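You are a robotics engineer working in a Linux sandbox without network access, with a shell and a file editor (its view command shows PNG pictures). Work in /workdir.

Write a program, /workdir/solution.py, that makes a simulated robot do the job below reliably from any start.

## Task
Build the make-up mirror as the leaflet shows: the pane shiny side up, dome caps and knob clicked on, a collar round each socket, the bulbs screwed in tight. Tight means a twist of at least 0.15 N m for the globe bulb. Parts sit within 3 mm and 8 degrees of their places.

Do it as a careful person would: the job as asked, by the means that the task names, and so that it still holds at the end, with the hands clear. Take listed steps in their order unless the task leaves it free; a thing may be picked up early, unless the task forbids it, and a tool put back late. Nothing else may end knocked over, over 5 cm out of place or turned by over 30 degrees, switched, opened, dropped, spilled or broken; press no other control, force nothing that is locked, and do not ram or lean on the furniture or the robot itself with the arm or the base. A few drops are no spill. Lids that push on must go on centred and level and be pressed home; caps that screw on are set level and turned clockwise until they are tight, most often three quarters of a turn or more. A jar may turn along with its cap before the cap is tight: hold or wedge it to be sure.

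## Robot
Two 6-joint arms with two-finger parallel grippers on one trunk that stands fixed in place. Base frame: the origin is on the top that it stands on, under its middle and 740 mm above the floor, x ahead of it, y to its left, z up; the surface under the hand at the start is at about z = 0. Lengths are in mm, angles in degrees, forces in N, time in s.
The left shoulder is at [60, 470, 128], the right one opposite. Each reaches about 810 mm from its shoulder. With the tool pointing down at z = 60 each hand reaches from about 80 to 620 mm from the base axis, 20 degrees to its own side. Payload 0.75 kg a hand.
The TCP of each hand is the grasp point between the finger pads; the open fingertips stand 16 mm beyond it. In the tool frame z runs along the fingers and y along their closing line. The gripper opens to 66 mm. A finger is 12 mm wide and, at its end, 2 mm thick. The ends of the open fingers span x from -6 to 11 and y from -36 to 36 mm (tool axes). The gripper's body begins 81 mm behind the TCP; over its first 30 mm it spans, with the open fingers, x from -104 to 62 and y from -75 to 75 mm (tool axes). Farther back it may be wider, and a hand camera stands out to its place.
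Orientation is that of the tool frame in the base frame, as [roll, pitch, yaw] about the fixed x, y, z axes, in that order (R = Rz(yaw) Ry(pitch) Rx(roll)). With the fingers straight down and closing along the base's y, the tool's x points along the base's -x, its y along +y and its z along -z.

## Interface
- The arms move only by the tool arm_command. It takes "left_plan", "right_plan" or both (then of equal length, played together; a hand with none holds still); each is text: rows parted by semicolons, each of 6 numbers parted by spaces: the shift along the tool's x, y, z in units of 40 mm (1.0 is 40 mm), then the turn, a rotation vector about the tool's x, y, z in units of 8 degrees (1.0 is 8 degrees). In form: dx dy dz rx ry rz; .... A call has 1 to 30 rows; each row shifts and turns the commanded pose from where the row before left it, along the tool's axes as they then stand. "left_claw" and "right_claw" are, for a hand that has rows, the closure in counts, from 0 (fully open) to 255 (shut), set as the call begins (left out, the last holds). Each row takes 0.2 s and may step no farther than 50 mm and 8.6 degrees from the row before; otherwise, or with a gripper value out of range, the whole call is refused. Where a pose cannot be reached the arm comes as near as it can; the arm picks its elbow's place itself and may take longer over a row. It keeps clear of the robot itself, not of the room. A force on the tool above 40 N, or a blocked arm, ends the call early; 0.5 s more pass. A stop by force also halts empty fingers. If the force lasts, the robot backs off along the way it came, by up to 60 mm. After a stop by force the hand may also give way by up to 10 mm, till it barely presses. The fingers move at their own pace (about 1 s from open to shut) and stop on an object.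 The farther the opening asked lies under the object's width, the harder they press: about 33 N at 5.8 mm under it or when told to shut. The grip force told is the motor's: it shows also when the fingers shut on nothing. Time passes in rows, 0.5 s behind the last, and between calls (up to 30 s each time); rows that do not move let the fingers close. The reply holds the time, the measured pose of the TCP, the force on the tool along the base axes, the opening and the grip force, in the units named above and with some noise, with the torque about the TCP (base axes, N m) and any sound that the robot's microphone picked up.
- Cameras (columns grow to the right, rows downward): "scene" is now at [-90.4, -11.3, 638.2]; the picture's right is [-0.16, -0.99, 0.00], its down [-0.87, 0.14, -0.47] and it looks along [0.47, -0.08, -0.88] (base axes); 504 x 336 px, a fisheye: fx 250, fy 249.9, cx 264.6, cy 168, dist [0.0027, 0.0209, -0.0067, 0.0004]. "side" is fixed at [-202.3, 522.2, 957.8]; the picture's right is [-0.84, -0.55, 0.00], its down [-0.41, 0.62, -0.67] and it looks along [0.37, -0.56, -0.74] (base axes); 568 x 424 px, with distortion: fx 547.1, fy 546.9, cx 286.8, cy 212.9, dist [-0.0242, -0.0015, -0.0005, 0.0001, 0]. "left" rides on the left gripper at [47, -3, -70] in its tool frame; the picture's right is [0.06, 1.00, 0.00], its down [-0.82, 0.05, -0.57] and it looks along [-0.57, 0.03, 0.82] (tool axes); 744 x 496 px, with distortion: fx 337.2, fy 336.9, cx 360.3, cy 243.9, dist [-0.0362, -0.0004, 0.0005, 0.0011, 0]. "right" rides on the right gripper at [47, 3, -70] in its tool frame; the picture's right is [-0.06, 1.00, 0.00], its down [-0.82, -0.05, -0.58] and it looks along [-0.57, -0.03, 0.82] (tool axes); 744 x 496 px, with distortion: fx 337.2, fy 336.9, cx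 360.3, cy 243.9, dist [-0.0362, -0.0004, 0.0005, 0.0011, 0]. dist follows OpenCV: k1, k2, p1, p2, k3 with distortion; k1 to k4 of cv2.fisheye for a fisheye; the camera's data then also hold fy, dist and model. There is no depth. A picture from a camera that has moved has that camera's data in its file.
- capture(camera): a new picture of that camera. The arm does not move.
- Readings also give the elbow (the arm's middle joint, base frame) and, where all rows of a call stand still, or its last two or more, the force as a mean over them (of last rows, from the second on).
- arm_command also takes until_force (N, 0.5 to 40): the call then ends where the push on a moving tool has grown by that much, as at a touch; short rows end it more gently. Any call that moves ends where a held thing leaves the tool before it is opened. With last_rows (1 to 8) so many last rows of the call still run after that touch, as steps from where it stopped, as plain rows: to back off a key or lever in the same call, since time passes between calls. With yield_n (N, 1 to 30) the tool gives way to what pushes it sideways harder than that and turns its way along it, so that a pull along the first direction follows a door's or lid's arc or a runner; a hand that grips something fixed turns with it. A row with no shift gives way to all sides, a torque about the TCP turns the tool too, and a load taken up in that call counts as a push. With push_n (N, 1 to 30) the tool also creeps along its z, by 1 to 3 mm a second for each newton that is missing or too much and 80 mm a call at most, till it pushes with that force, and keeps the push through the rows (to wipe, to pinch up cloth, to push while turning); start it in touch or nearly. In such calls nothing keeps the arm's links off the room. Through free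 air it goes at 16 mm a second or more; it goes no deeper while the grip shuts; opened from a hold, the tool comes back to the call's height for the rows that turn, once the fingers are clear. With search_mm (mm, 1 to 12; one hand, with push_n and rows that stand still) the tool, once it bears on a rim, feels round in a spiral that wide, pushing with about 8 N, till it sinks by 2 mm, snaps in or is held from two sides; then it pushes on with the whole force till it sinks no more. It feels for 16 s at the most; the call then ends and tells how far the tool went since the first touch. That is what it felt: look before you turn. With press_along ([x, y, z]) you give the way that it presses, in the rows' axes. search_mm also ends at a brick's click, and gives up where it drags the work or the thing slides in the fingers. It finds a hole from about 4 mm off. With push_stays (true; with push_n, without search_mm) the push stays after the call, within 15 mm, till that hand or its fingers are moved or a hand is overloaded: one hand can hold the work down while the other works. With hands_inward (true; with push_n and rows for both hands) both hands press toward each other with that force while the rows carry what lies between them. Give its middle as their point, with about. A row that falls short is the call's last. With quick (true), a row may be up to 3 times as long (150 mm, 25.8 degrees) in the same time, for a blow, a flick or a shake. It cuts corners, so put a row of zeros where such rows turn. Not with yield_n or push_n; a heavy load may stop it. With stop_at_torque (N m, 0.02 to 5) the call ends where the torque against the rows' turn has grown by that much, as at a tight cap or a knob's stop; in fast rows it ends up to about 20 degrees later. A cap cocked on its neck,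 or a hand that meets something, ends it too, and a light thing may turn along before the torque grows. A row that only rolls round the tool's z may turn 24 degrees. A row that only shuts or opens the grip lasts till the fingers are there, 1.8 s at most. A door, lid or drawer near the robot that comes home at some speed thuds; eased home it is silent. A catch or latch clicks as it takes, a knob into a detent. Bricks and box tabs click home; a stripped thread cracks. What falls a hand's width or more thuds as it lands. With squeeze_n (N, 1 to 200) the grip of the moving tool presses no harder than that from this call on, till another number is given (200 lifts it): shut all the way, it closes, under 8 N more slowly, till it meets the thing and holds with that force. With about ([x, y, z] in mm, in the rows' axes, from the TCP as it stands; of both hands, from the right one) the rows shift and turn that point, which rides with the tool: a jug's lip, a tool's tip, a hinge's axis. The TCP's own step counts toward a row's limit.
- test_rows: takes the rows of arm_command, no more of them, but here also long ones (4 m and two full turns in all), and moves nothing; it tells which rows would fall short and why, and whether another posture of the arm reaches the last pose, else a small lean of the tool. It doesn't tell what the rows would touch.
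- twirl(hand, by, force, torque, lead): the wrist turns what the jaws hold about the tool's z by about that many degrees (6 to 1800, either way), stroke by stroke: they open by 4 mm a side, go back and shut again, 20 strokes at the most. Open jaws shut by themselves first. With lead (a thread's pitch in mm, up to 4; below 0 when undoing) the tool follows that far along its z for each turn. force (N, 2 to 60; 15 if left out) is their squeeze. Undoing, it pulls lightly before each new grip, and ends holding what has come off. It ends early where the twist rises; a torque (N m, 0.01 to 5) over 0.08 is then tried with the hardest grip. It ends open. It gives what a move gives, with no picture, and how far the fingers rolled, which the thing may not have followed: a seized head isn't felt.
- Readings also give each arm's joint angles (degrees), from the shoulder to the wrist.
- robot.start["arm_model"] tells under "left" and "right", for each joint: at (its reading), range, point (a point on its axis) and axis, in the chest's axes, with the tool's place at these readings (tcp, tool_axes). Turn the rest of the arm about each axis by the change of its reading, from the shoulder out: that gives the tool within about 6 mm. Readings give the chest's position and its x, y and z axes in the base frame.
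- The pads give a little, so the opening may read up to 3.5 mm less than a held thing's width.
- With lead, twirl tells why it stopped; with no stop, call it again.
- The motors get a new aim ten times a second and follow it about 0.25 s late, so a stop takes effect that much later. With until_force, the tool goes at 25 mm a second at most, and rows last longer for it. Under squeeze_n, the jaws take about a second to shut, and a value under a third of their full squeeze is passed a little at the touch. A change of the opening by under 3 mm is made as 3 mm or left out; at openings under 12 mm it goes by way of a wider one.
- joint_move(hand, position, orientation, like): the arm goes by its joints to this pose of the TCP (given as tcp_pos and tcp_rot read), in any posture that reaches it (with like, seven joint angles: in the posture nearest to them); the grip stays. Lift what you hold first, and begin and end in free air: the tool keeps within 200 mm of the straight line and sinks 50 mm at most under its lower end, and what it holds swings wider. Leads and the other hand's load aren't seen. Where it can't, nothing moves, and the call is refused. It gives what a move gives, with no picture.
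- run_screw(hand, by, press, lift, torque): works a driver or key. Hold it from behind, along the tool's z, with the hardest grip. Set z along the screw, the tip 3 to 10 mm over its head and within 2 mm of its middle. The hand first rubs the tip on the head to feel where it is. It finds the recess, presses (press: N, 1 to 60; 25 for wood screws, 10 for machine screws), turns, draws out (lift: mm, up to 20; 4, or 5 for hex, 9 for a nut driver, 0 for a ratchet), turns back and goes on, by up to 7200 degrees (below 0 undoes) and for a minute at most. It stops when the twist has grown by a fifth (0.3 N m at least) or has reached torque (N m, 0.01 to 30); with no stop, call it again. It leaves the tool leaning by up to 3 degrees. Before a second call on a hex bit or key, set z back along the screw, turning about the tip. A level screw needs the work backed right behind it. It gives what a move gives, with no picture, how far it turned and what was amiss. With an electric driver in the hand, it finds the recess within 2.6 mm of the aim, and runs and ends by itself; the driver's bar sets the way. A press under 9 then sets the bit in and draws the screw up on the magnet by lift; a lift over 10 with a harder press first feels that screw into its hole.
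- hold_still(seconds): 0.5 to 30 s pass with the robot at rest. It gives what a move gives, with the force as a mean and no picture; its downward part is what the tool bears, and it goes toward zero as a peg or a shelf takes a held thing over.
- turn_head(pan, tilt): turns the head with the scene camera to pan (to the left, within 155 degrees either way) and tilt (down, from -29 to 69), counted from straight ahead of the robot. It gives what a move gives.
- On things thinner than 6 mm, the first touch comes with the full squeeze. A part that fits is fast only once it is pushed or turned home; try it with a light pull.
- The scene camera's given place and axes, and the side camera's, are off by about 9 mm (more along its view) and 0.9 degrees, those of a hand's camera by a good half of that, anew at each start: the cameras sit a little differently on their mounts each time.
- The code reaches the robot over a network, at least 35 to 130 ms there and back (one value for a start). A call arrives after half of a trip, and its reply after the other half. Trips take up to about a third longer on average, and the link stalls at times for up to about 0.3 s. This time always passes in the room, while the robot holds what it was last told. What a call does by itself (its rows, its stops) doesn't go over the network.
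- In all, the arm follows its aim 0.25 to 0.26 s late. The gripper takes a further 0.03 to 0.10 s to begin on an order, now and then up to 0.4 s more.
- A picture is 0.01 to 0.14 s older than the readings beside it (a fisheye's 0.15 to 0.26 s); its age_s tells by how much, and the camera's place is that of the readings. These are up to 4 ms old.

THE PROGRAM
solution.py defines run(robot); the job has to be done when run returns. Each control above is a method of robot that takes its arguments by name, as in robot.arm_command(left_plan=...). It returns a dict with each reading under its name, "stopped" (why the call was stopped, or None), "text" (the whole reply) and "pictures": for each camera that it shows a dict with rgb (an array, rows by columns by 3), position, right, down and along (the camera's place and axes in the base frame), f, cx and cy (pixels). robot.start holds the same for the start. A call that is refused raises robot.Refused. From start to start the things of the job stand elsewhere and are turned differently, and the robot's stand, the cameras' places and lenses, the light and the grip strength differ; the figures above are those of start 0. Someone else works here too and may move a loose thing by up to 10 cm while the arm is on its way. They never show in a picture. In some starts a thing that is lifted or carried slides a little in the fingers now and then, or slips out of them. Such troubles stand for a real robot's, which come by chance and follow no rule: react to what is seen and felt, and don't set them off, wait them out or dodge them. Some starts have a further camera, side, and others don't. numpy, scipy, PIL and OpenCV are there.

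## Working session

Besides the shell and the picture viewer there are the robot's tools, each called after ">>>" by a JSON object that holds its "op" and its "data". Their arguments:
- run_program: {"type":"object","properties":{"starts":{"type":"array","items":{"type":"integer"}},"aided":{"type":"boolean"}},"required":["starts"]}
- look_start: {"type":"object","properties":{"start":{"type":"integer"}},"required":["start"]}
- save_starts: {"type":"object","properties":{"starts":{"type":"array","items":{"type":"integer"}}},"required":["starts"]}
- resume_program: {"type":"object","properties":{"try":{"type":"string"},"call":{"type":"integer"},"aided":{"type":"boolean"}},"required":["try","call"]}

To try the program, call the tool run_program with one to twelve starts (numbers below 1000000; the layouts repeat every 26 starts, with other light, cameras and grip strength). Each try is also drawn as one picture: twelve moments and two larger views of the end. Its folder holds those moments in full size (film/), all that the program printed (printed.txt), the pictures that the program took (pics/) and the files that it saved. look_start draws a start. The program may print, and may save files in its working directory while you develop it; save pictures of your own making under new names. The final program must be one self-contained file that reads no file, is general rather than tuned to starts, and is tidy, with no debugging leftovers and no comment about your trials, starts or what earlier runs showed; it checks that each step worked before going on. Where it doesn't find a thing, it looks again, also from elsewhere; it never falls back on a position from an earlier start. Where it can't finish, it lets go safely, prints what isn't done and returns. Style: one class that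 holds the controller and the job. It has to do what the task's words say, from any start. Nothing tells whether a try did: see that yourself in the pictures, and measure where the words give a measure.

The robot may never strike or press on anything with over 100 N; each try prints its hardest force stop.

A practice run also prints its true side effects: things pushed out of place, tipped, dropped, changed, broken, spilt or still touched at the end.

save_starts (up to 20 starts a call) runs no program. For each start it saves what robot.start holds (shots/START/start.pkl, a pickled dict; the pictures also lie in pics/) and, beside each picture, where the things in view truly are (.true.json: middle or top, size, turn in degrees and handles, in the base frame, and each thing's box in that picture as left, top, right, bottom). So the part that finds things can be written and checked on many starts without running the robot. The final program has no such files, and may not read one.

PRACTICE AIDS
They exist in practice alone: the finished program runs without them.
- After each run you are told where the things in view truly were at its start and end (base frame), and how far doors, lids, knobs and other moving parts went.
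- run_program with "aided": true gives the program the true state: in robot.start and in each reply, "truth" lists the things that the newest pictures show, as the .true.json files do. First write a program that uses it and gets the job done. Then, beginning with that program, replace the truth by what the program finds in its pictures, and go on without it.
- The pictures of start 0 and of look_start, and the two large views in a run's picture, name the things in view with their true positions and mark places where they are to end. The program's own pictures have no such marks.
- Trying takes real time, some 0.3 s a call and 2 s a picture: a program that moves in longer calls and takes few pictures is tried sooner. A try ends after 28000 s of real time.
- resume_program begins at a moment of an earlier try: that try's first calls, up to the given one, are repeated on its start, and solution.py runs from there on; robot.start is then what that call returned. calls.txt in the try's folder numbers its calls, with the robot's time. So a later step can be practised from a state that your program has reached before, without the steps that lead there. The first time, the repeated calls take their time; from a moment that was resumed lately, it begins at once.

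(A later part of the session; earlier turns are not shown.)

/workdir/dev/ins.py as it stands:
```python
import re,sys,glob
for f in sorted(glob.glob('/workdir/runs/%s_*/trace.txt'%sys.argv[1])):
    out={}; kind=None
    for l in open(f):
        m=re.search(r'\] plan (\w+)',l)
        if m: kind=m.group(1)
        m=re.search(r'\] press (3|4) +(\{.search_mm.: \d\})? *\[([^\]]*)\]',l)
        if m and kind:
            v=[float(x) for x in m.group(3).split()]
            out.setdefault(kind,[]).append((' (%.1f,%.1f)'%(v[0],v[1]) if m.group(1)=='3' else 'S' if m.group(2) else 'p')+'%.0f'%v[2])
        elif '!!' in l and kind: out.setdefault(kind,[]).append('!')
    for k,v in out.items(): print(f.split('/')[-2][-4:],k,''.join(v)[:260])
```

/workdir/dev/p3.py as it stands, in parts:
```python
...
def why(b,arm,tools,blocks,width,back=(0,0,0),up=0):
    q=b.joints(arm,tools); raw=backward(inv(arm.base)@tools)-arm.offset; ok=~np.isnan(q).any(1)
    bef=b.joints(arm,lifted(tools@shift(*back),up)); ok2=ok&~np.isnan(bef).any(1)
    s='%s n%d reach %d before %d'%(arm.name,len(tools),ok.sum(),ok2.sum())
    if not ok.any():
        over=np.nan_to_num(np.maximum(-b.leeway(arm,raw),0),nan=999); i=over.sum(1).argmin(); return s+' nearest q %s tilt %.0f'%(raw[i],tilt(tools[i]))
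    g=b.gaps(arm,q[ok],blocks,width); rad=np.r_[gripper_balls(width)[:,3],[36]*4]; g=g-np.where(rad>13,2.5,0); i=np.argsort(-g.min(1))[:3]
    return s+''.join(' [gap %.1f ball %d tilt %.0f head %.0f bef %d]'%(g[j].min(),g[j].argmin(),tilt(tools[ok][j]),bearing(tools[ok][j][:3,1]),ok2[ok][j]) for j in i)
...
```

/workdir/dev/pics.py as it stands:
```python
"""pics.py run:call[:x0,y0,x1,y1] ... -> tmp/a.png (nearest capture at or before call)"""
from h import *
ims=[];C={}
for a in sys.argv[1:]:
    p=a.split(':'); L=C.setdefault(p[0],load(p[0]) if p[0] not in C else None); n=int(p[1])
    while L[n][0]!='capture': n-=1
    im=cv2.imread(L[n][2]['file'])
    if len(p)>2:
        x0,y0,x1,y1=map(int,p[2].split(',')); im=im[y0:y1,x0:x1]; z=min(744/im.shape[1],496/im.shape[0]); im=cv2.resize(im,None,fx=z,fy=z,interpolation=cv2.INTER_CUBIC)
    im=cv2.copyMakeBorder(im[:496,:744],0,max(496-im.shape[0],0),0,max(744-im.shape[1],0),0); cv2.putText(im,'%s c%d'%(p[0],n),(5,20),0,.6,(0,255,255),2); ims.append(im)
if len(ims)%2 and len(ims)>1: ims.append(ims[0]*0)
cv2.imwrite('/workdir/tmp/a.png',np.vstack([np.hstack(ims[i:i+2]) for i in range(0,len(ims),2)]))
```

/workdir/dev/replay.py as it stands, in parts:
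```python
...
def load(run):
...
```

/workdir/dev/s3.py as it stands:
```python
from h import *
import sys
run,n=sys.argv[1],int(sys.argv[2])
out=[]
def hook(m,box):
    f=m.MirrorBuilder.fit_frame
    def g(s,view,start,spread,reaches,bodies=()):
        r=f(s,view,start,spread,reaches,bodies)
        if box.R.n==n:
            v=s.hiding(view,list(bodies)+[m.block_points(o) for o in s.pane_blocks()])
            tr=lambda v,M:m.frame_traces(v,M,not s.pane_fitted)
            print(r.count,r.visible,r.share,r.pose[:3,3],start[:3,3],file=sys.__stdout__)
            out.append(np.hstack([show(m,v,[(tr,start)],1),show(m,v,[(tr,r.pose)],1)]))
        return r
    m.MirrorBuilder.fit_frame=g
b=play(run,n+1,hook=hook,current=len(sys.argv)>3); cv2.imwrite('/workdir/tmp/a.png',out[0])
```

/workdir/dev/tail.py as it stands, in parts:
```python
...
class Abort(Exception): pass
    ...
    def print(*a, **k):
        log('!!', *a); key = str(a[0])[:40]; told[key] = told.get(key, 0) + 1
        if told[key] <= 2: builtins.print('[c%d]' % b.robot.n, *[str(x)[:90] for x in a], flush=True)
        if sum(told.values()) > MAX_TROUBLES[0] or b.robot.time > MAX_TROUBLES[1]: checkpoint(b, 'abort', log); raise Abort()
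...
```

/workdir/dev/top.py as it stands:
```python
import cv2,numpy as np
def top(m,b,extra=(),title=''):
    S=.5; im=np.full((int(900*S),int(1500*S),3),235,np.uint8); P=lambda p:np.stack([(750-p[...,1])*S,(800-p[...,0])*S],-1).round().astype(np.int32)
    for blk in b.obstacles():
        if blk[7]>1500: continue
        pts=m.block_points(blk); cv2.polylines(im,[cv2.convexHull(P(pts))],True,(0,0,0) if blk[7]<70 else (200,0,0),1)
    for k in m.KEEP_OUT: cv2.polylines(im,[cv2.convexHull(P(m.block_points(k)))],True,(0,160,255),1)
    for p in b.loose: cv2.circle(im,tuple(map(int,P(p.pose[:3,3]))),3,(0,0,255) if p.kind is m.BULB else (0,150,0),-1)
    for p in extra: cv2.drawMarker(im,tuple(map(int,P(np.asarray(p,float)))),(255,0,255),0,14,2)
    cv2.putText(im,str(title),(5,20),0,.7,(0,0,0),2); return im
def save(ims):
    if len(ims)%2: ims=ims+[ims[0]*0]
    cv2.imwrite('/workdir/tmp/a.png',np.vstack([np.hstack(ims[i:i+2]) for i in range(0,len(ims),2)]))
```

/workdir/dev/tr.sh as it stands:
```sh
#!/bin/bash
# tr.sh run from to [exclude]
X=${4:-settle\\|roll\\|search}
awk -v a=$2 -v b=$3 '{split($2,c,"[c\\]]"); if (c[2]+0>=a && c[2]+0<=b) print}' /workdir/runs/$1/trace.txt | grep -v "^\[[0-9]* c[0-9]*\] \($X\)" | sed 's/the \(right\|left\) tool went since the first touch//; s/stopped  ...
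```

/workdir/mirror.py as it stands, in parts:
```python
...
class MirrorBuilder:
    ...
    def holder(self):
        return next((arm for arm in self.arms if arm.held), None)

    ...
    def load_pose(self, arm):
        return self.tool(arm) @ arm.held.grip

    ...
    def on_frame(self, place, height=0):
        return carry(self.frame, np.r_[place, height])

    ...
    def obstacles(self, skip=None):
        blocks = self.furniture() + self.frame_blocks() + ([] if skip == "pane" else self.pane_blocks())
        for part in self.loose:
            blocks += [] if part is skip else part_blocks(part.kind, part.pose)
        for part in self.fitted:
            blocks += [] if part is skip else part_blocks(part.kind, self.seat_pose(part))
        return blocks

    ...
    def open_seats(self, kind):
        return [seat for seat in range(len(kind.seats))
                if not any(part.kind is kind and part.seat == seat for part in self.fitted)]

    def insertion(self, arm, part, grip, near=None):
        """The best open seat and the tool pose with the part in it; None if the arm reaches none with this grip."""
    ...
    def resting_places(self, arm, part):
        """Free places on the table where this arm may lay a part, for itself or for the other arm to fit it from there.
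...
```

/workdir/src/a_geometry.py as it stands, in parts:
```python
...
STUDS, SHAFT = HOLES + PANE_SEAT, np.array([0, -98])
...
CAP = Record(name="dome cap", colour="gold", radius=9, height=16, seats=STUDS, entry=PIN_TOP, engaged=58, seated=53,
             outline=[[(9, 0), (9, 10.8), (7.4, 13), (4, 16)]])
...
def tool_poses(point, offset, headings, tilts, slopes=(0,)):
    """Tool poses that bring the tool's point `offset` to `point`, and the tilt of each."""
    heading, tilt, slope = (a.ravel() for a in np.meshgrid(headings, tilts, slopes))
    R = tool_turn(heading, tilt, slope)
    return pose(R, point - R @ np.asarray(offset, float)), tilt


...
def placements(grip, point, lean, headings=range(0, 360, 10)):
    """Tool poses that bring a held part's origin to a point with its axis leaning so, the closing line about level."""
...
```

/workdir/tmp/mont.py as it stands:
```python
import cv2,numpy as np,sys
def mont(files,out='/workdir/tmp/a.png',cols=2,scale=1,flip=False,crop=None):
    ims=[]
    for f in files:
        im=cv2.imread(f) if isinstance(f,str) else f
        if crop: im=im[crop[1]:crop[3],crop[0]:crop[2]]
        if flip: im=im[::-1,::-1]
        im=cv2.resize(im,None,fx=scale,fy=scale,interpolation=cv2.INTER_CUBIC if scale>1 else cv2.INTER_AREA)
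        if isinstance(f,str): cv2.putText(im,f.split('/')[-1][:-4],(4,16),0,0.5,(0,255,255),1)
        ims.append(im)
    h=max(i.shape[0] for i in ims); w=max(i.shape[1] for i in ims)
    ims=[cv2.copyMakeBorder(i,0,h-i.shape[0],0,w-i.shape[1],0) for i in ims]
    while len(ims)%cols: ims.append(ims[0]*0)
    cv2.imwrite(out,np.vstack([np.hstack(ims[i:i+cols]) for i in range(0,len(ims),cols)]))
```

>>> {"op": "run_program", "data": {"starts": [42,43,44,45,46,47,48,49]}}

```text
start 42: the program ran to its end; ended at 1565 s after 849 calls; force stops 1, the hardest at 40 N; side effects: none; picture: runs/019_start42/film.png
truly, at the start (base frame, mm): mirror frame middle [380.0, 166.0, 31.0], turned -93.0 degrees; mirror pane middle [441.0, 489.0, 33.0], turned -85.0 degrees; socket collar middle [263.0, -78.0, 8.0], turned 168.0 degrees; socket collar middle [56.0, -244.0, 8.0], turned -129.0 degrees; socket collar middle [242.0, -337.0, 8.0], turned -179.0 degrees; socket collar middle [439.0, -315.0, 8.0], turned -40.0 degrees; socket collar middle [157.0, -36.0, 8.0], turned 124.0 degrees; socket collar middle [255.0, -224.0, 8.0], turned -82.0 degrees; dome cap middle [92.0, 221.0, 8.0], turned 82.0 degrees; dome cap middle [238.0, 397.0, 8.0], turned 79.0 degrees; dome cap middle [150.0, 570.0, 8.0], turned -179.0 degrees; dome cap middle [154.0, 200.0, 8.0], turned -145.0 degrees; dimmer knob middle [137.0, 312.0, 9.0], turned 133.0 degrees; globe bulb middle [349.0, -355.0, 18.0], turned -16.0 degrees; globe bulb middle [592.0, -97.0, 18.0], turned 90.0 degrees; globe bulb middle [321.0, -210.0, 18.0], turned -99.0 degrees
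truly, at the end (base frame, mm): mirror frame middle [379.0, 166.0, 31.0], turned -93.0 degrees; mirror pane middle [397.0, 166.0, 51.0], turned -93.0 degrees; socket collar middle [372.0, 37.0, 40.0], turned -162.0 degrees; socket collar middle [307.0, 300.0, 40.0], turned -162.0 degrees; socket collar middle [465.0, 292.0, 40.0], turned -58.0 degrees; socket collar middle [292.0, 42.0, 40.0], turned 60.0 degrees; socket collar middle [452.0, 33.0, 40.0], turned -36.0 degrees; socket collar middle [386.0, 296.0, 40.0], turned 31.0 degrees; dome cap middle [472.0, 227.0, 61.0], turned -147.0 degrees; dome cap middle [330.0, 235.0, 61.0], turned 60.0 degrees; dome cap middle [464.0, 96.0, 61.0], turned -94.0 degrees; dome cap middle [323.0, 103.0, 61.0], turned -105.0 degrees; dimmer knob middle [281.0, 172.0, 44.0], turned 152.0 degrees; globe bulb middle [466.0, 292.0, 74.0], turned -86.0 degrees; globe bulb middle [292.0, 41.0, 74.0], turned -114.0 degrees; globe bulb middle [452.0, 32.0, 74.0], turned -129.0 degrees
[c577] the place for the bulb is taken
[c668] the bulb does not enter its seat
[c684] the bulb does not enter its seat
[c849] The mirror is built.

start 43: the program ran to its end; ended at 260 s after 152 calls; force stops 0; side effects: vm dome0 is still touched; picture: runs/019_start43/film.png
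truly, at the start (base frame, mm): mirror frame middle [338.0, 16.0, 31.0], turned -90.0 degrees; mirror pane middle [383.0, 312.0, 33.0], turned -91.0 degrees; socket collar middle [429.0, -504.0, 8.0], turned -123.0 degrees; socket collar middle [238.0, -347.0, 8.0], turned -74.0 degrees; socket collar middle [201.0, -444.0, 8.0], turned 105.0 degrees; socket collar middle [156.0, -284.0, 8.0], turned -143.0 degrees; socket collar middle [126.0, -201.0, 8.0], turned 23.0 degrees; socket collar middle [264.0, -268.0, 8.0], turned 159.0 degrees; dome cap middle [131.0, 269.0, 8.0], turned 37.0 degrees; dome cap middle [259.0, 370.0, 8.0], turned 57.0 degrees; dome cap middle [126.0, 7.0, 8.0], turned -104.0 degrees; dome cap middle [159.0, 132.0, 8.0], turned 144.0 degrees; dimmer knob middle [187.0, 460.0, 9.0], turned 24.0 degrees; globe bulb middle [552.0, -346.0, 18.0], turned 163.0 degrees; globe bulb middle [393.0, -320.0, 48.0], turned -90.0 degrees; globe bulb middle [303.0, -497.0, 18.0], turned -50.0 degrees
truly, at the end (base frame, mm): mirror frame middle [338.0, 16.0, 31.0], turned -90.0 degrees; mirror pane middle [356.0, 17.0, 51.0], turned -90.0 degrees; socket collar middle [429.0, -504.0, 8.0], turned -123.0 degrees; socket collar middle [238.0, -347.0, 8.0], turned -74.0 degrees; socket collar middle [201.0, -444.0, 8.0], turned 105.0 degrees; socket collar middle [156.0, -284.0, 8.0], turned -143.0 degrees; socket collar middle [126.0, -201.0, 8.0], turned 23.0 degrees; socket collar middle [264.0, -268.0, 8.0], turned 159.0 degrees; dome cap middle [430.0, 81.0, 198.0], turned 81.0 degrees; dome cap middle [126.0, 7.0, 8.0], turned -104.0 degrees; dome cap middle [159.0, 132.0, 8.0], turned 144.0 degrees; dimmer knob middle [187.0, 460.0, 9.0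], turned 24.0 degrees; globe bulb middle [552.0, -346.0, 18.0], turned 163.0 degrees; globe bulb middle [393.0, -320.0, 48.0], turned -90.0 degrees; globe bulb middle [303.0, -497.0, 18.0], turned -50.0 degrees; globe bulb middle [294.0, -247.0, 18.0], turned 93.0 degrees
[c140] the dome cap is not home in its seat
[c150] no place is found to lay the dome cap down
[c151] no place is found to lay the dome cap down

start 44: the program ran to its end; ended at 541 s after 324 calls; force stops 0; side effects: none; picture: runs/019_start44/film.png
truly, at the start (base frame, mm): mirror frame middle [320.0, 17.0, 31.0], turned -86.0 degrees; mirror pane middle [426.0, 322.0, 33.0], turned -98.0 degrees; socket collar middle [274.0, -241.0, 8.0], turned -168.0 degrees; socket collar middle [127.0, -321.0, 8.0], turned -85.0 degrees; socket collar middle [421.0, -534.0, 8.0], turned -86.0 degrees; socket collar middle [194.0, -440.0, 8.0], turned 46.0 degrees; socket collar middle [-26.0, -342.0, 8.0], turned 135.0 degrees; socket collar middle [218.0, -218.0, 8.0], turned -19.0 degrees; dome cap middle [167.0, 254.0, 8.0], turned -86.0 degrees; dome cap middle [237.0, 234.0, 8.0], turned 70.0 degrees; dimmer knob middle [89.0, 68.0, 9.0], turned 44.0 degrees; globe bulb middle [0.0, -132.0, 18.0], turned -123.0 degrees; globe bulb middle [201.0, -332.0, 18.0], turned 178.0 degrees; globe bulb middle [315.0, -519.0, 18.0], turned 81.0 degrees; globe bulb middle [417.0, -246.0, 48.0], turned -90.0 degrees; globe bulb middle [494.0, -366.0, 18.0], turned 0.0 degrees
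truly, at the end (base frame, mm): mirror frame middle [320.0, 17.0, 31.0], turned -86.0 degrees; mirror pane middle [339.0, 19.0, 51.0], turned -86.0 degrees; socket collar middle [409.0, -107.0, 40.0], turned -177.0 degrees; socket collar middle [232.0, 142.0, 40.0], turned -175.0 degrees; socket collar middle [329.0, -112.0, 40.0], turned -16.0 degrees; socket collar middle [311.0, 147.0, 40.0], turned -63.0 degrees; socket collar middle [-26.0, -342.0, 8.0], turned 135.0 degrees; socket collar middle [249.0, -118.0, 40.0], turned -22.0 degrees; dome cap middle [272.0, -53.0, 61.0], turned -95.0 degrees; dome cap middle [263.0, 79.0, 61.0], turned 74.0 degrees; dimmer knob middle [222.0, 10.0, 44.0], turned 33.0 degrees; globe bulb middle [0.0, -132.0, 18.0], turned -123.0 degrees; globe bulb middle [201.0, -332.0, 18.0], turned 178.0 degrees; globe bulb middle [315.0, -519.0, 18.0], turned 81.0 degrees; globe bulb middle [494.0, -366.0, 18.0], turned 0.0 degrees; globe bulb middle [605.0, -383.0, 18.0], turned -128.0 degrees
[c106] the left arm was stopped: stopped in row 6 (left hand): the held thing left the tool; the 
[c321] no way is found to take a collar and fit it
[c322] no way is found to take a collar and fit it

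start 45: the program ran to its end; ended at 1454 s after 748 calls; force stops 0; side effects: none; picture: runs/019_start45/film.png
truly, at the start (base frame, mm): mirror frame middle [334.0, 31.0, 31.0], turned -90.0 degrees; mirror pane middle [384.0, 397.0, 33.0], turned -85.0 degrees; socket collar middle [309.0, -259.0, 8.0], turned 16.0 degrees; socket collar middle [217.0, -187.0, 8.0], turned 95.0 degrees; socket collar middle [64.0, -333.0, 8.0], turned -175.0 degrees; socket collar middle [295.0, -198.0, 8.0], turned -84.0 degrees; socket collar middle [516.0, 51.0, 8.0], turned -13.0 degrees; socket collar middle [352.0, -470.0, 8.0], turned 57.0 degrees; dome cap middle [161.0, 355.0, 8.0], turned -166.0 degrees; dome cap middle [505.0, 187.0, 8.0], turned -37.0 degrees; dome cap middle [165.0, 163.0, 8.0], turned -81.0 degrees; dome cap middle [121.0, 220.0, 8.0], turned 170.0 degrees; dimmer knob middle [511.0, 265.0, 9.0], turned 106.0 degrees; globe bulb middle [311.0, -321.0, 18.0], turned 142.0 degrees; globe bulb middle [238.0, -449.0, 18.0], turned -10.0 degrees; globe bulb middle [78.0, -196.0, 18.0], turned -51.0 degrees
truly, at the end (base frame, mm): mirror frame middle [331.0, 29.0, 31.0], turned -91.0 degrees; mirror pane middle [349.0, 30.0, 51.0], turned -91.0 degrees; socket collar middle [409.0, -102.0, 40.0], turned 25.0 degrees; socket collar middle [249.0, -98.0, 40.0], turned 75.0 degrees; socket collar middle [333.0, 159.0, 40.0], turned 26.0 degrees; socket collar middle [329.0, -101.0, 40.0], turned -86.0 degrees; socket collar middle [414.0, 157.0, 40.0], turned -25.0 degrees; socket collar middle [253.0, 160.0, 40.0], turned -12.0 degrees; dome cap middle [419.0, -38.0, 61.0], turned -57.0 degrees; dome cap middle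 [421.0, 94.0, 61.0], turned -52.0 degrees; dome cap middle [279.0, 96.0, 61.0], turned -74.0 degrees; dome cap middle [277.0, -36.0, 61.0], turned -120.0 degrees; dimmer knob middle [233.0, 31.0, 44.0], turned 17.0 degrees; globe bulb middle [249.0, -99.0, 74.0], turned -101.0 degrees; globe bulb middle [408.0, -102.0, 74.0], turned -64.0 degrees; globe bulb middle [414.0, 158.0, 74.0], turned -112.0 degrees
[c183] the dome cap does not enter its seat
[c239] the collar does not enter its seat
[c592] the bulb is no longer where it was
[c675] the bulb is no longer where it was
[c694] the bulb does not enter its seat
[c748] The mirror is built.

start 46: the program ran to its end; ended at 1343 s after 716 calls; force stops 0; side effects: none; picture: runs/019_start46/film.png
truly, at the start (base frame, mm): mirror frame middle [345.0, 150.0, 31.0], turned -90.0 degrees; mirror pane middle [436.0, 493.0, 33.0], turned -96.0 degrees; socket collar middle [514.0, 61.0, 8.0], turned 60.0 degrees; socket collar middle [202.0, -156.0, 8.0], turned -92.0 degrees; socket collar middle [169.0, -342.0, 8.0], turned -61.0 degrees; socket collar middle [151.0, -53.0, 8.0], turned 103.0 degrees; socket collar middle [566.0, -146.0, 8.0], turned -165.0 degrees; socket collar middle [426.0, -333.0, 8.0], turned -163.0 degrees; dome cap middle [522.0, 309.0, 8.0], turned 35.0 degrees; dome cap middle [145.0, 139.0, 8.0], turned -78.0 degrees; dome cap middle [239.0, 391.0, 8.0], turned 141.0 degrees; dome cap middle [326.0, 644.0, 8.0], turned -155.0 degrees; dimmer knob middle [84.0, 331.0, 9.0], turned -153.0 degrees; globe bulb middle [85.0, -199.0, 18.0], turned 112.0 degrees; globe bulb middle [305.0, -316.0, 18.0], turned 110.0 degrees; globe bulb middle [319.0, -189.0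, 18.0], turned 152.0 degrees
truly, at the end (base frame, mm): mirror frame middle [336.0, 153.0, 31.0], turned -90.0 degrees; mirror pane middle [354.0, 154.0, 51.0], turned -90.0 degrees; socket collar middle [416.0, 282.0, 40.0], turned 172.0 degrees; socket collar middle [337.0, 23.0, 40.0], turned -103.0 degrees; socket collar middle [335.0, 282.0, 40.0], turned 30.0 degrees; socket collar middle [256.0, 282.0, 40.0], turned 43.0 degrees; socket collar middle [417.0, 23.0, 40.0], turned -135.0 degrees; socket collar middle [257.0, 23.0, 40.0], turned -112.0 degrees; dome cap middle [425.0, 219.0, 61.0], turned 31.0 degrees; dome cap middle [426.0, 87.0, 61.0], turned -7.0 degrees; dome cap middle [283.0, 218.0, 61.0], turned 121.0 degrees; dome cap middle [284.0, 86.0, 61.0], turned 110.0 degrees; dimmer knob middle [238.0, 152.0, 44.0], turned 37.0 degrees; globe bulb middle [416.0, 283.0, 74.0], turned -89.0 degrees; globe bulb middle [336.0, 283.0, 74.0], turned -38.0 degrees; globe bulb middle [417.0, 23.0, 74.0], turned 69.0 degrees
[c716] The mirror is built.

start 47: the program ran to its end; ended at 1353 s after 716 calls; force stops 0; side effects: none; picture: runs/019_start47/film.png
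truly, at the start (base frame, mm): mirror frame middle [348.0, 102.0, 31.0], turned -89.0 degrees; mirror pane middle [317.0, 460.0, 33.0], turned -80.0 degrees; socket collar middle [128.0, -13.0, 8.0], turned 148.0 degrees; socket collar middle [237.0, -182.0, 8.0], turned 7.0 degrees; socket collar middle [104.0, -171.0, 8.0], turned -152.0 degrees; socket collar middle [311.0, -145.0, 8.0], turned 152.0 degrees; socket collar middle [571.0, -88.0, 8.0], turned 49.0 degrees; socket collar middle [185.0, -366.0, 8.0], turned 119.0 degrees; dome cap middle [115.0, 336.0, 8.0], turned -63.0 degrees; dome cap middle [278.0, 312.0, 8.0], turned -74.0 degrees; dome cap middle [98.0, 200.0, 8.0], turned 153.0 degrees; dome cap middle [160.0, 92.0, 8.0], turned 108.0 degrees; dimmer knob middle [389.0, 322.0, 9.0], turned 88.0 degrees; globe bulb middle [326.0, -211.0, 18.0], turned -23.0 degrees; globe bulb middle [278.0, -327.0, 18.0], turned -112.0 degrees; globe bulb middle [601.0, -222.0, 18.0], turned 160.0 degrees
truly, at the end (base frame, mm): mirror frame middle [348.0, 103.0, 31.0], turned -89.0 degrees; mirror pane middle [366.0, 104.0, 51.0], turned -89.0 degrees; socket collar middle [426.0, 234.0, 40.0], turned 163.0 degrees; socket collar middle [351.0, -28.0, 40.0], turned 37.0 degrees; socket collar middle [431.0, -26.0, 40.0], turned 113.0 degrees; socket collar middle [271.0, -29.0, 40.0], turned 164.0 degrees; socket collar middle [265.0, 232.0, 40.0], turned 170.0 degrees; socket collar middle [347.0, 232.0, 40.0], turned 98.0 degrees; dome cap middle [436.0, 171.0, 61.0], turned -109.0 degrees; dome cap middle [294.0, 168.0, 61.0], turned -94.0 degrees; dome cap middle [439.0, 39.0, 61.0], turned -96.0 degrees; dome cap middle [297.0, 36.0, 61.0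], turned 138.0 degrees; dimmer knob middle [250.0, 101.0, 44.0], turned 18.0 degrees; globe bulb middle [351.0, -27.0, 74.0], turned -88.0 degrees; globe bulb middle [271.0, -29.0, 74.0], turned -103.0 degrees; globe bulb middle [426.0, 234.0, 74.0], turned -78.0 degrees
[c140] the frame is not where it was
[c716] The mirror is built.

start 48: the program ran to its end; ended at 902 s after 498 calls; force stops 0; side effects: none; picture: runs/019_start48/film.png
truly, at the start (base frame, mm): mirror frame middle [345.0, 150.0, 31.0], turned -90.0 degrees; mirror pane middle [398.0, 498.0, 33.0], turned -98.0 degrees; socket collar middle [516.0, 146.0, 8.0], turned 102.0 degrees; socket collar middle [139.0, 62.0, 8.0], turned 45.0 degrees; socket collar middle [148.0, -227.0, 8.0], turned 127.0 degrees; socket collar middle [131.0, -39.0, 8.0], turned -47.0 degrees; socket collar middle [432.0, -372.0, 8.0], turned -42.0 degrees; socket collar middle [179.0, -324.0, 8.0], turned 174.0 degrees; dome cap middle [134.0, 201.0, 8.0], turned -83.0 degrees; dome cap middle [449.0, 362.0, 8.0], turned 15.0 degrees; dome cap middle [232.0, 430.0, 8.0], turned 137.0 degrees; dome cap middle [356.0, 375.0, 8.0], turned 77.0 degrees; dimmer knob middle [176.0, 242.0, 9.0], turned 66.0 degrees; globe bulb middle [324.0, -101.0, 18.0], turned -99.0 degrees; globe bulb middle [587.0, -135.0, 18.0], turned -18.0 degrees; globe bulb middle [260.0, -365.0, 18.0], turned -164.0 degrees
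truly, at the end (base frame, mm): mirror frame middle [345.0, 150.0, 31.0], turned -90.0 degrees; mirror pane middle [363.0, 151.0, 51.0], turned -90.0 degrees; socket collar middle [516.0, 146.0, 8.0], turned 102.0 degrees; socket collar middle [139.0, 62.0, 8.0], turned 45.0 degrees; socket collar middle [148.0, -227.0, 8.0], turned 127.0 degrees; socket collar middle [131.0, -39.0, 8.0], turned -47.0 degrees; socket collar middle [432.0, -372.0, 8.0], turned -42.0 degrees; socket collar middle [179.0, -324.0, 8.0], turned 174.0 degrees; dome cap middle [292.0, 84.0, 61.0], turned -56.0 degrees; dome cap middle [462.0, 222.0, 45.0], turned -52.0 degrees; dome cap middle [434.0, 216.0, 61.0], turned 170.0 degrees; dome cap middle [292.0, 216.0, 61.0], turned 45.0 degrees; dimmer knob middle [176.0, 242.0, 9.0], turned 66.0 degrees; globe bulb middle [324.0, -101.0, 18.0], turned -99.0 degrees; globe bulb middle [587.0, -135.0, 18.0], turned -18.0 degrees; globe bulb middle [260.0, -365.0, 18.0], turned -164.0 degrees
[c102] the dome cap is no longer where it was
[c124] the dome cap is not home in its seat
[c234] a dome cap is not to be found
[c278] a dome cap is not to be found

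start 49: the program ran to its end; ended at 1409 s after 756 calls; force stops 0; side effects: none; picture: runs/019_start49/film.png
truly, at the start (base frame, mm): mirror frame middle [344.0, 55.0, 31.0], turned -94.0 degrees; mirror pane middle [466.0, 378.0, 33.0], turned -96.0 degrees; socket collar middle [134.0, -43.0, 8.0], turned -59.0 degrees; socket collar middle [249.0, -293.0, 8.0], turned -133.0 degrees; socket collar middle [47.0, -180.0, 8.0], turned 23.0 degrees; socket collar middle [294.0, -224.0, 8.0], turned 167.0 degrees; socket collar middle [454.0, -414.0, 8.0], turned -122.0 degrees; socket collar middle [195.0, -393.0, 8.0], turned -29.0 degrees; dome cap middle [286.0, 347.0, 8.0], turned 163.0 degrees; dome cap middle [327.0, 367.0, 8.0], turned 94.0 degrees; dome cap middle [322.0, 455.0, 8.0], turned -86.0 degrees; dimmer knob middle [408.0, 469.0, 9.0], turned -97.0 degrees; globe bulb middle [328.0, -354.0, 18.0], turned -15.0 degrees; globe bulb middle [173.0, -235.0, 18.0], turned 16.0 degrees; globe bulb middle [353.0, -448.0, 18.0], turned -44.0 degrees; globe bulb middle [592.0, -271.0, 18.0], turned 82.0 degrees
truly, at the end (base frame, mm): mirror frame middle [343.0, 53.0, 31.0], turned -94.0 degrees; mirror pane middle [360.0, 53.0, 51.0], turned -94.0 degrees; socket collar middle [352.0, 183.0, 40.0], turned -52.0 degrees; socket collar middle [413.0, -82.0, 40.0], turned -133.0 degrees; socket collar middle [432.0, 177.0, 40.0], turned 104.0 degrees; socket collar middle [252.0, -71.0, 40.0], turned -174.0 degrees; socket collar middle [333.0, -76.0, 40.0], turned -114.0 degrees; socket collar middle [273.0, 189.0, 40.0], turned -170.0 degrees; dome cap middle [285.0, -9.0, 61.0], turned 132.0 degrees; dome cap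 middle [436.0, 112.0, 61.0], turned 104.0 degrees; dome cap middle [426.0, -20.0, 61.0], turned 64.0 degrees; dimmer knob middle [245.0, 61.0, 44.0], turned -167.0 degrees; globe bulb middle [253.0, -70.0, 74.0], turned 111.0 degrees; globe bulb middle [273.0, 189.0, 74.0], turned -149.0 degrees; globe bulb middle [333.0, -77.0, 74.0], turned -135.0 degrees; globe bulb middle [412.0, -83.0, 74.0], turned -133.0 degrees
[c136] the frame is not where it was
[c310] the collar does not enter its seat
[c379] the collar does not enter its seat
[c756] The mirror is built.
```

```bash
cd /workdir; python dev/ins.py 019 | cut -c1-200; W=190 dev/tr.sh 019_start43 120 150; echo; W=190 dev/tr.sh 019_start48 100 128
```

```text
rt42 dome  (-0.5,-0.6)59p54 (0.1,-1.2)55 (-1.0,0.2)61S53 (-0.6,-0.2)61S53 (451.6,125.2)89
rt42 knob  (0.0,-0.3)40p36
rt42 collar  (0.1,-0.5)50S32 (0.8,0.3)49S31 (1.2,1.9)49S31 (-0.3,0.6)49S32 (-0.1,-0.3)49S33 (-0.2,0.5)50S32
rt42 bulb  (0.7,0.5)99 (0.9,0.1)100 (0.8,0.3)100! (-0.8,0.5)106S100 (0.1,-0.2)107S107! (-0.1,-0.1)107S104p104! (0.1,-0.1)108S100 (1.3,-1.4)104p99!
rt43 dome  (-0.2,0.2)61S53 (0.5,-0.5)62S55!!!!!!!!!!!!!!!
rt44 dome ! (-0.0,-1.3)55 (0.3,-0.0)55 (0.2,-1.3)53 (-0.8,-1.9)60S53
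rt44 knob  (0.2,-0.1)36
rt44 collar  (-0.3,1.0)50S31 (-1.4,0.8)50S41p40 (0.7,0.6)34 (0.9,2.1)32 (-0.3,1.9)49S32!!!!!!!!!!!!!!
rt45 dome  (1.1,-0.8)55 (0.1,-0.2)55 (-1.9,-1.1)53 (1.3,-1.2)62S62! (0.6,-0.9)62S54
rt45 knob  (0.3,0.1)45p36
rt45 collar  (-0.2,0.2)50S50! (1.4,0.2)38p32 (-0.5,-0.8)50S31 (0.2,0.8)50S31 (0.6,-0.7)50S32 (-0.6,0.8)50S32 (-0.3,0.9)42p38
rt45 bulb  (1.5,0.7)100 (1.1,1.5)104p100 (0.2,2.2)100 (1.8,1.2)104p100! (1.4,0.8)100! (-0.1,0.9)106S106! (1.4,1.6)106S100!
rt46 dome  (1.6,0.1)53 (1.4,-0.8)57p54 (-0.0,-0.0)62S55 (-0.8,0.4)62S53
rt46 knob  (1.2,0.1)39p35
rt46 collar  (0.7,2.5)43p32 (0.9,0.8)40p32 (0.4,1.4)50S32 (-0.0,0.2)49S32 (-0.4,0.5)50S32 (0.8,-0.9)44p32
rt46 bulb  (1.2,0.9)100 (1.2,1.0)106S100 (0.8,2.0)100 (-0.5,-0.4)103p100 (1.3,-0.7)106S100 (0.5,-0.7)105p102!
rt47 dome  (0.2,0.9)61S54 (0.1,1.5)54! (0.2,-0.7)60S54 (1.3,1.1)61S54
rt47 knob  (-0.3,0.4)46S36
rt47 collar  (-1.0,0.2)50S32 (0.9,0.6)50S32 (0.5,1.3)48S38p37 (0.0,-0.1)49S39p37 (0.3,1.0)49S31 (0.8,-0.2)50S32
rt47 bulb  (1.4,0.4)105S99 (-0.3,1.3)105S100 (-1.0,1.2)100 (0.8,1.3)107S100 (-0.0,0.6)107S100 (-0.1,-0.6)107S100!
rt48 dome ! (0.1,0.2)62S54! (0.6,-0.3)62S53 (0.6,-0.8)62S54 (274.6,81.6)86 (-0.4,-0.2)55!!!!!!!!!!!!!
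rt49 dome  (1.1,-0.6)59p54! (0.8,-0.4)54 (-1.0,0.7)62S54 (-0.5,-2.5)54
rt49 knob  (-0.7,-0.2)46S36
rt49 collar  (0.7,0.4)41p32 (0.6,-0.7)50S31 (-0.4,1.3)36p31 (0.2,-0.8)49S49! (0.4,-0.1)49S31 (-0.0,1.2)40p32 (0.8,-0.3)49S46p45! (-0.4,-1.8)50S42p41
rt49 bulb  (1.1,0.8)100 (-0.3,1.6)107S101 (0.8,0.3)105p100 (0.7,1.4)106S100 (0.5,0.5)100 (-0.4,2.6)106S101!
[c125] pick True w 16.6
[c127] track n 33 share 0.82 z 83.9 lean 1.0
[c127] measure_grip [ 6.12 -0.01 20.29] [-0.13 -0. -0.99]
[c127] measure_frame [344.69 21.66 0. ] -88.72
[c133] press 3 [ 0.51 -0.45 62.01] F [ 3.67 -3.79 7.5 ] w 16.6 
[c134] press 4 {'search_mm': 4} [ 1.6 -0.68 55.43] F [ 0.23 -0.25 8.41] w 16.6 : [0.5, 0.0, -6.4] 5 (left hand): it sank and bears again, or is held from two sides; the commanded pose is now
[c135] press 18 [ 4.86 -4.46 49.49] F [ 1.36 -2.02 15.86] w 16.2 
[c136] press 28 [ 5.53 -5.43 48.93] F [-3.49 3.11 29.79] w 16.2 
[c137] press 1 [ 5.49 -5.44 49.09] F [-6.95 6.87 7.87] w 16.2 
[c140] measure_frame [344.86 21.67 0.01] -88.74
[c140] track n 59 share 0.92 z 58.7 lean 27.0
[c140] !! the dome cap is not home in its seat
[c141] plan dome cap left at [433. 90. 59.] lean 27 tilt 32 cost 3.8 
[c150] pick True w 16.4
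[c150] !! no place is found to lay the dome cap down

[c100] measure_frame [332.23 153.85 -0.52] -89.42
[c100] inspect_pane DONE
[c100] checkpoint step2
[c100] plan dome cap left at [434. 366. -0.] lean 0 tilt 0 cost 0.8 
[c102] !! the dome cap is no longer where it was
[c105] plan dome cap left at [496. 430. -0.] lean 0 tilt 0 cost 0.8 
[c111] pick True w 16.7
[c113] track n 36 share 0.95 z 83.9 lean 0.5
[c113] measure_grip [ 2.26 0.15 17.97] [ 0.01 0. -1. ]
[c113] measure_frame [333.79 154.11 0.47] -89.29
[c117] press 3 [ 0.15 0.2 62.36] F [-0.69 0.76 7.36] w 16.7 
[c118] press 4 {'search_mm': 4} [13.67 4.13 53.86] F [-2.6 1.89 8.06] w 16.7 : [13.4, 3.6, -8.8] 5 (left hand): it sank and bears again, or is held from two sides; the commanded pose is now 
[c119] press 18 [20.92 0.35 52.13] F [ 3.7 -2.54 17.04] w 16.7 
[c120] press 28 [21.59 0.05 51.94] F [ 0.67 -0.91 31.08] w 16.7 
[c121] press 1 [17.94 2.81 52.59] F [-4.53 3.54 8.61] w 16.7 
[c124] measure_frame [332.9 154.22 -0.1 ] -89.32
[c124] track n 23 share 0.47 z 54.3 lean 29.6
[c124] !! the dome cap is not home in its seat
```

```bash
cd /workdir/dev; python pics.py 019_start43:127:220,60,540,300 019_start43:140:220,60,540,300 019_start48:113:220,60,540,300 019_start48:124:220,0,540,300; W=190 ./tr.sh 019_start48 190 280 'settle\|measure\|track' | cut -c1-260; ls ../runs/019_start48/film
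```

```text
[c193] press 3 [-0.39 -0.21 54.9 ] F [ 1.88 -1.49 6.61] w 17.1 
[c194] press 18 [ 0.78 -0.52 51.65] F [ 0.79 -0.91 18.93] w 16.7 heard: snap
[c195] press 1 [ 0.85 -0.52 51.76] F [-5.03 3.28 3.78] w 16.7 
[c197] insert DONE seat 1
[c234] search bulb(319,-82,22|71) bulb(576,-303,23|71) bulb(291,-207,22|67) bulb(272,-361,23|69) bulb(462,-240,66|2) bulb(565,-125,22|72) coll(173,-324,-1) coll(505,152,-1) coll(128,62,-1) c
[c234] !! a dome cap is not to be found
[c241] search bulb(319,-82,22|71) bulb(576,-303,23|71) bulb(291,-207,22|67) bulb(272,-361,23|69) bulb(462,-240,66|2) bulb(565,-125,22|72) coll(173,-324,-1) coll(505,152,-1) coll(128,62,-1) c
[c278] search bulb(272,-361,23|69) bulb(461,-240,66|3) bulb(575,-300,23|71) bulb(288,-207,21|67) bulb(320,-84,22|71) bulb(563,-124,23|70) coll(173,-324,-1) coll(124,-40,-1) coll(141,-230,-1)
[c278] !! a dome cap is not to be found
00_0s.png
01_36s.png
02_67s.png
03_106s.png
04_153s.png
05_207s.png
06_289s.png
07_357s.png
08_503s.png
09_697s.png
10_774s.png
11_902s.png
```

View /workdir/tmp/a.png

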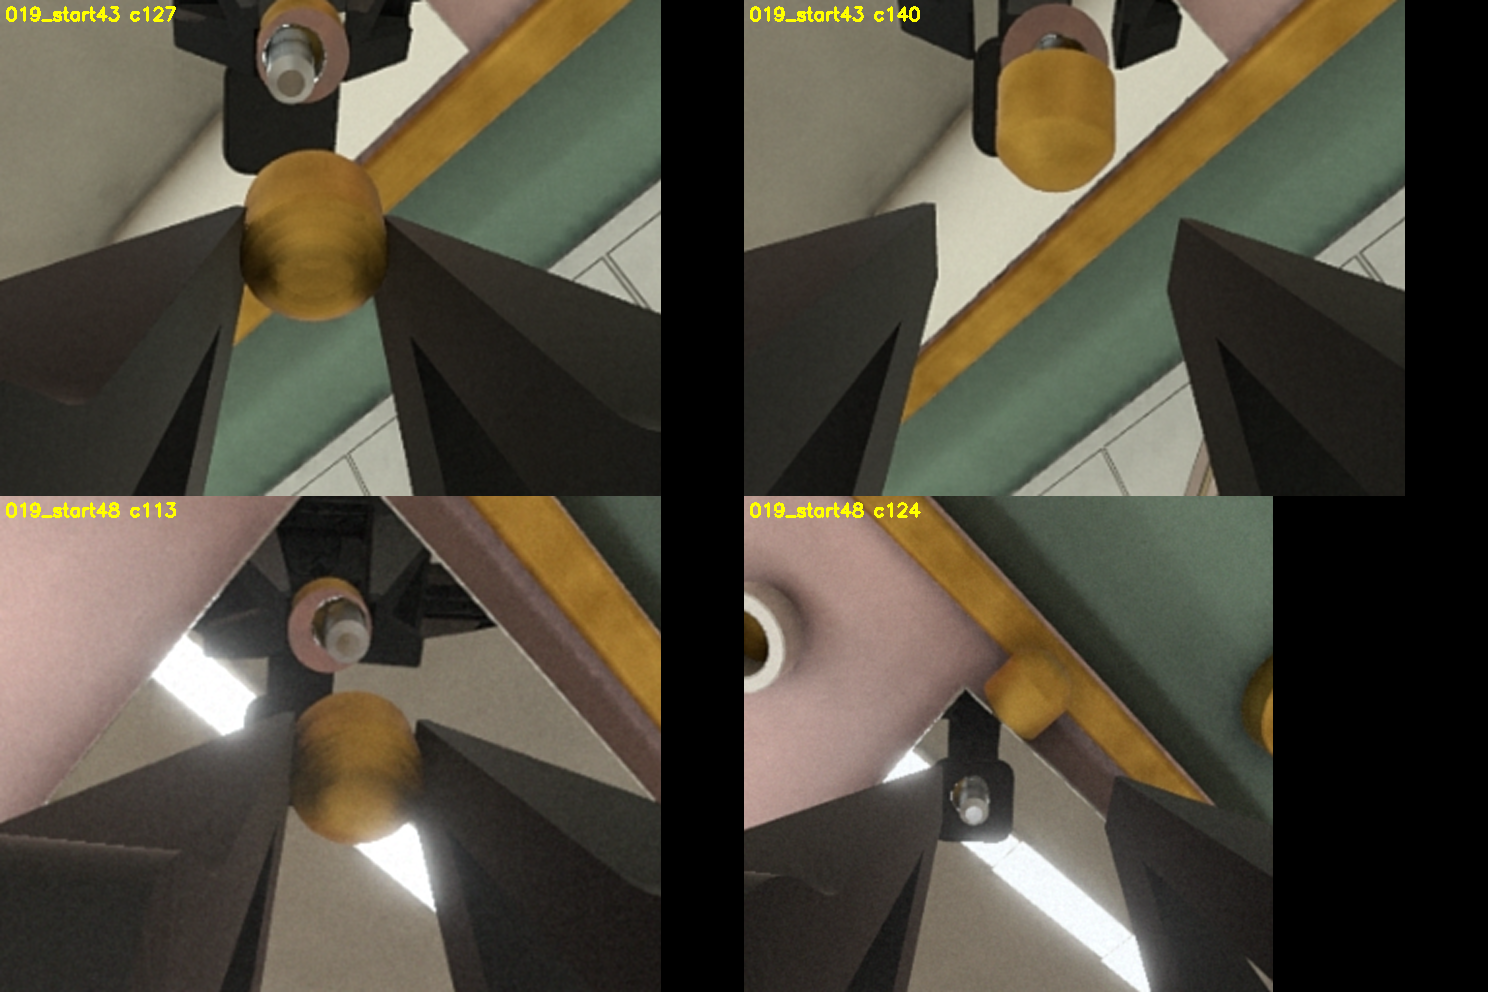

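```bash
cd /workdir/dev; cat > s4.py <<'E'
from p3 import *
b=get('019_start43/abort'); arm=b.holder(); print(arm.name,arm.held.grip,b.open_seats(CAP))
part=Record(kind=arm.held.kind,pose=b.load_pose(arm))
print(b.insertion(arm,arm.held,arm.held.grip))
for s in b.open_seats(CAP): print(why(b,arm,placements(arm.held.grip,b.on_frame(STUDS[s],53),0),b.obstacles(),28,up=29))
print(len(b.resting_places(arm,part)))
usual = tool_poses(np.zeros(3), (3.8, 0, 18), [0], (0, 20, 40))[0]
for t in usual: print(why(b,arm,placements(inv(t),b.on_frame(STUDS[b.open_seats(CAP)[0]],53),0),b.obstacles(),28,up=29))
E
python s4.py; python - <<'E'
import json; print(json.load(open('/workdir/shots/0/pics/000_left.true.json')) if 0 else '')
import glob; f=glob.glob('/workdir/shots/0/**/*scene.true.json',recursive=True)[0]; d=json.load(open(f)); print(str(d)[:900])
E
```

```text
left [[-0.4  0.  -0.9  9.6]
 [ 0.1  1.   0.  -0. ]
 [ 0.9 -0.1 -0.4 20.3]
 [ 0.   0.   0.   1. ]] [1, 2, 3]
None
left n36 reach 20 before 20 [gap 3.0 ball 1 tilt 65 head -40 bef 1] [gap 3.0 ball 1 tilt 65 head -30 bef 1] [gap 1.3 ball 26 tilt 65 head 30 bef 1]
left n36 reach 11 before 11 [gap 3.0 ball 1 tilt 65 head 30 bef 1] [gap 1.2 ball 26 tilt 65 head 40 bef 1] [gap -3.6 ball 26 tilt 65 head 20 bef 1]
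left n36 reach 14 before 14 [gap 3.0 ball 1 tilt 65 head -30 bef 1] [gap 0.8 ball 26 tilt 65 head -20 bef 1] [gap -16.1 ball 26 tilt 65 head -10 bef 1]
14
left n36 reach 34 before 34 [gap 2.3 ball 0 tilt 0 head 90 bef 1] [gap 2.3 ball 0 tilt 0 head 100 bef 1] [gap 2.3 ball 0 tilt 0 head 110 bef 1]
left n36 reach 26 before 24 [gap 0.9 ball 1 tilt 20 head 90 bef 1] [gap 0.9 ball 1 tilt 20 head 100 bef 1] [gap 0.9 ball 1 tilt 20 head 110 bef 1]
left n36 reach 22 before 22 [gap -0.8 ball 1 tilt 40 head 90 bef 1] [gap -0.8 ball 1 tilt 40 head 100 bef 1] [gap -0.8 ball 1 tilt 40 head 110 bef 1]

{'time_s': 0.0, 'things': [{'name': 'mirror frame', 'centre': [326.0, -133.0, 31.0], 'size': [350.0, 260.0, 62.0], 'yaw': -89.0, 'tilt': 0, 'foot_top_z': [0.0, 62.0], 'box': [219, 98, 349, 189]}, {'name': 'mirror pane', 'centre': [456.0, 193.0, 33.0], 'size': [170.0, 180.0, 5.0], 'yaw': -88.0, 'tilt': 0, 'foot_top_z': [30.0, 35.0], 'box': [149, 94, 203, 147]}, {'name': 'socket collar', 'centre': [188.0, -418.0, 8.0], 'size': [36.0, 36.0, 16.0], 'yaw': 68.0, 'tilt': 0, 'foot_top_z': [0.0, 16.0], 'box': [372, 160, 385, 172]}, {'name': 'socket collar', 'centre': [655.0, -400.0, 8.0], 'size': [36.0, 36.0, 16.0], 'yaw': 86.0, 'tilt': 0, 'foot_top_z': [0.0, 16.0], 'box': [325, 62, 333, 71]}, {'name': 'socket collar', 'centre': [270.0, -423.0, 8.0], 'size': [36.0, 36.0, 16.0], 'yaw': -12.0, 'tilt': 0, 'foot_top_z': [0.0, 16.0], 'box': [364, 138, 376, 150]}, {'name': 'socket collar', 'centre': [
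```

```bash
cd /workdir; grep -h "press 18" runs/01[89]*/trace.txt | grep -c snap;  for r in runs/01[89]*; do grep -A9 "press 18" $r/trace.txt | awk '/press 18/ && !/snap/ {f=1} /plan/ {f=0} f' | grep -v "settle\|measure_frame" | cut -c1-110 | sed "s/^/${r: -2} /; s/  */ /g" ; done | grep -v "^43\|c11[0-9]\|c12[0-4]"; W=150 dev/tr.sh 019_start48 150 166 'settle\|measure_f' 
```

```text
37
42 [276 c166] press 18 [ 2.14 -4.37 49.59] F [-7.06 6.55 16.46] w 16.6 
42 [278 c167] press 28 [ 4.43 -7.18 49.8 ] F [-14.71 13.14 26.53] w 16.4 stops so far: 1, the hardest at 40 N 
42 [280 c168] press 1 [ 4.42 -7.24 49.92] F [-0.43 0.54 5.29] w 16.4 stops so far: 1, the hardest at 40 N
42 [290 c176] press 3 [451.65 125.19 88.84] F [ 6.37 -6.32 -1.43] w 0.0 stops so far: 1, the hardest at 40 N
42 [293 c177] press 18 [462.06 129.6 68.97] F [ 6.51 -4.75 10.42] w 0.0 heard: snap stops so far: 1, the harde
42 [295 c178] press 1 [461.96 129.7 68.98] F [-2.24 4.01 4.37] w 0.0 stops so far: 1, the hardest at 40 N
42 [297 c179] inspect dome cap 3 done True
42 [297 c179] insert DONE seat 3
42 [297 c179] checkpoint step3
48 [227 c131] search bulb(289,-206,23|97) bulb(563,-124,22|71) bulb(462,-239,66|3) bulb(575,-300,23|71) bulb(273,
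48 [302 c166] press 18 [-0.84 -2.95 51.91] F [-2.24 4.04 18.39] w 16.7 
48 [305 c167] press 28 [-0.79 -3. 51.82] F [-4.78 8.48 30.51] w 16.7 
48 [307 c168] press 1 [-1.15 -2.62 52.22] F [-6.76 9.57 5.4 ] w 16.7 
48 [316 c175] press 3 [274.58 81.64 86.29] F [ 1.74 -2.25 8.1 ] w 0.0 
48 [319 c176] press 18 [274.31 81.97 85.4 ] F [-0.67 1.08 19.91] w 0.0 heard: snap
48 [321 c177] press 1 [273.96 82.74 85.6 ] F [-3.47 7.15 5.26] w 0.0 
48 [323 c178] inspect dome cap 2 done True
48 [323 c178] insert DONE seat 2
[c154] pick True w 16.7
[c156] track n 36 share 0.97 z 83.6 lean 0.7
[c156] measure_grip [ 2.55 0.32 18.63] [-0.14 -0. -0.99]
[c164] press 3 [ 0.58 -0.83 62.28] F [0. 0.82 7.48] w 16.7 
[c165] press 4 {'search_mm': 4} [-0.41 -2.67 53.68] F [-2.6 3.83 8.16] w 16.7 : [-1.0, -1.8, -8.5] 5 (left hand): it sank and bears again, or is held 
[c166] press 18 [-0.84 -2.95 51.91] F [-2.24 4.04 18.39] w 16.7 
```

```bash
cd /workdir/dev; python - <<'E'
from replay import *
L=load('019_start42')
for i,(n,k,r) in enumerate(L):
    if i<170 and r.get('stopped') and 'force' in r['stopped'] or ('stops so far' in r.get('text','') and 'stops so far' not in L[i-1][2].get('text','') and i<167): print(i,n,{a:str(v)[:30] for a,v in k.items()},r['stopped'],r['left_force'],r['left_tcp_pos'])
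E
python s3.py 019_start47 140; cp ../tmp/a.png ../tmp/b.png; python s3.py 019_start49 136; python - <<'E'
import cv2,numpy as np
a=np.vstack([cv2.imread('/workdir/tmp/%s.png'%n)[:,744:] for n in 'ba']); a=np.hstack([a[:496],a[496:]]); cv2.imwrite('/workdir/tmp/a.png',a)
E
W=150 ./tr.sh 019_start45 584 596 'settle\|track'|cut -c1-140;  W=150 ./tr.sh 019_start45 668 677 'settle\|track'|cut -c1-140; W=150 ./tr.sh 019_start42 570 585 'settle\|track'|cut -c1-140
```

```text
167 arm_command {'push_n': '28', 'press_along': '[-0.5738451929087383, -0.01031', 'left_plan': '0.00000 0.00000 0.00000 0.0000'} stopped in row 8 (left hand): the force on the tool passed its limit at 40 N (the readings are from after the stop); the commanded pose is now the measured one [-0.3, -1.0, 2.6] [464.4, 96.0, 69.5]
20 60 0.3333333333333333 [351.05 126.25  -0.08] [350.89 125.93   0.  ]
18 56 0.32142857142857145 [344.89  57.99   0.03] [344.43  58.03   0.  ]
[c586] measure_frame [318.85 31.09 0.1 ] -91.39
[c586] measure_globe [ 0.13 -0.15 91.76] h 91.6
[c587] screw_in DONE
[c587] plan bulb right at [ 674. -275. 22.] lean 98 tilt 32 cost 10.9 relay [ 510. -560. 22.5]
[c590] pick False w 65.3
[c590] plan bulb right at [ 676. -274. 22.] lean 74 tilt 32 cost 9.9 relay [ 510. -560. 22.5]
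[c592] !! the bulb is no longer where it was
[c593] search bulb(54,-179,22|73) bulb(676,-274,22|74)
[c593] plan bulb right at [ 676. -274. 22.] lean 74 tilt 32 cost 10.7 relay [ 510. -560. 22.5]
[c669] measure_grip [ 3.64 -0.22 6.46] [-0.93 -0.3 0.23]
[c672] press 1.5 [ 14.01 -143.08 27.12] F [-2.11 -0.72 -5.7 ] w 43.2 
[c675] !! the bulb is no longer where it was
[c574] pick True w 43.2
[c577] measure_grip [ 4.64 -0.02 8.46] [ 0.89 0.16 -0.42]
[c577] !! the place for the bulb is taken
[c580] measure_grip [ 4.68 -0.05 8.4 ] [ 0.89 0.17 -0.42]
[c583] press 1.5 [-110.02 -82.85 24.57] F [-3.93 -9.41 1.21] w 43.2 stops so far: 1, the hardest at 40 N
```

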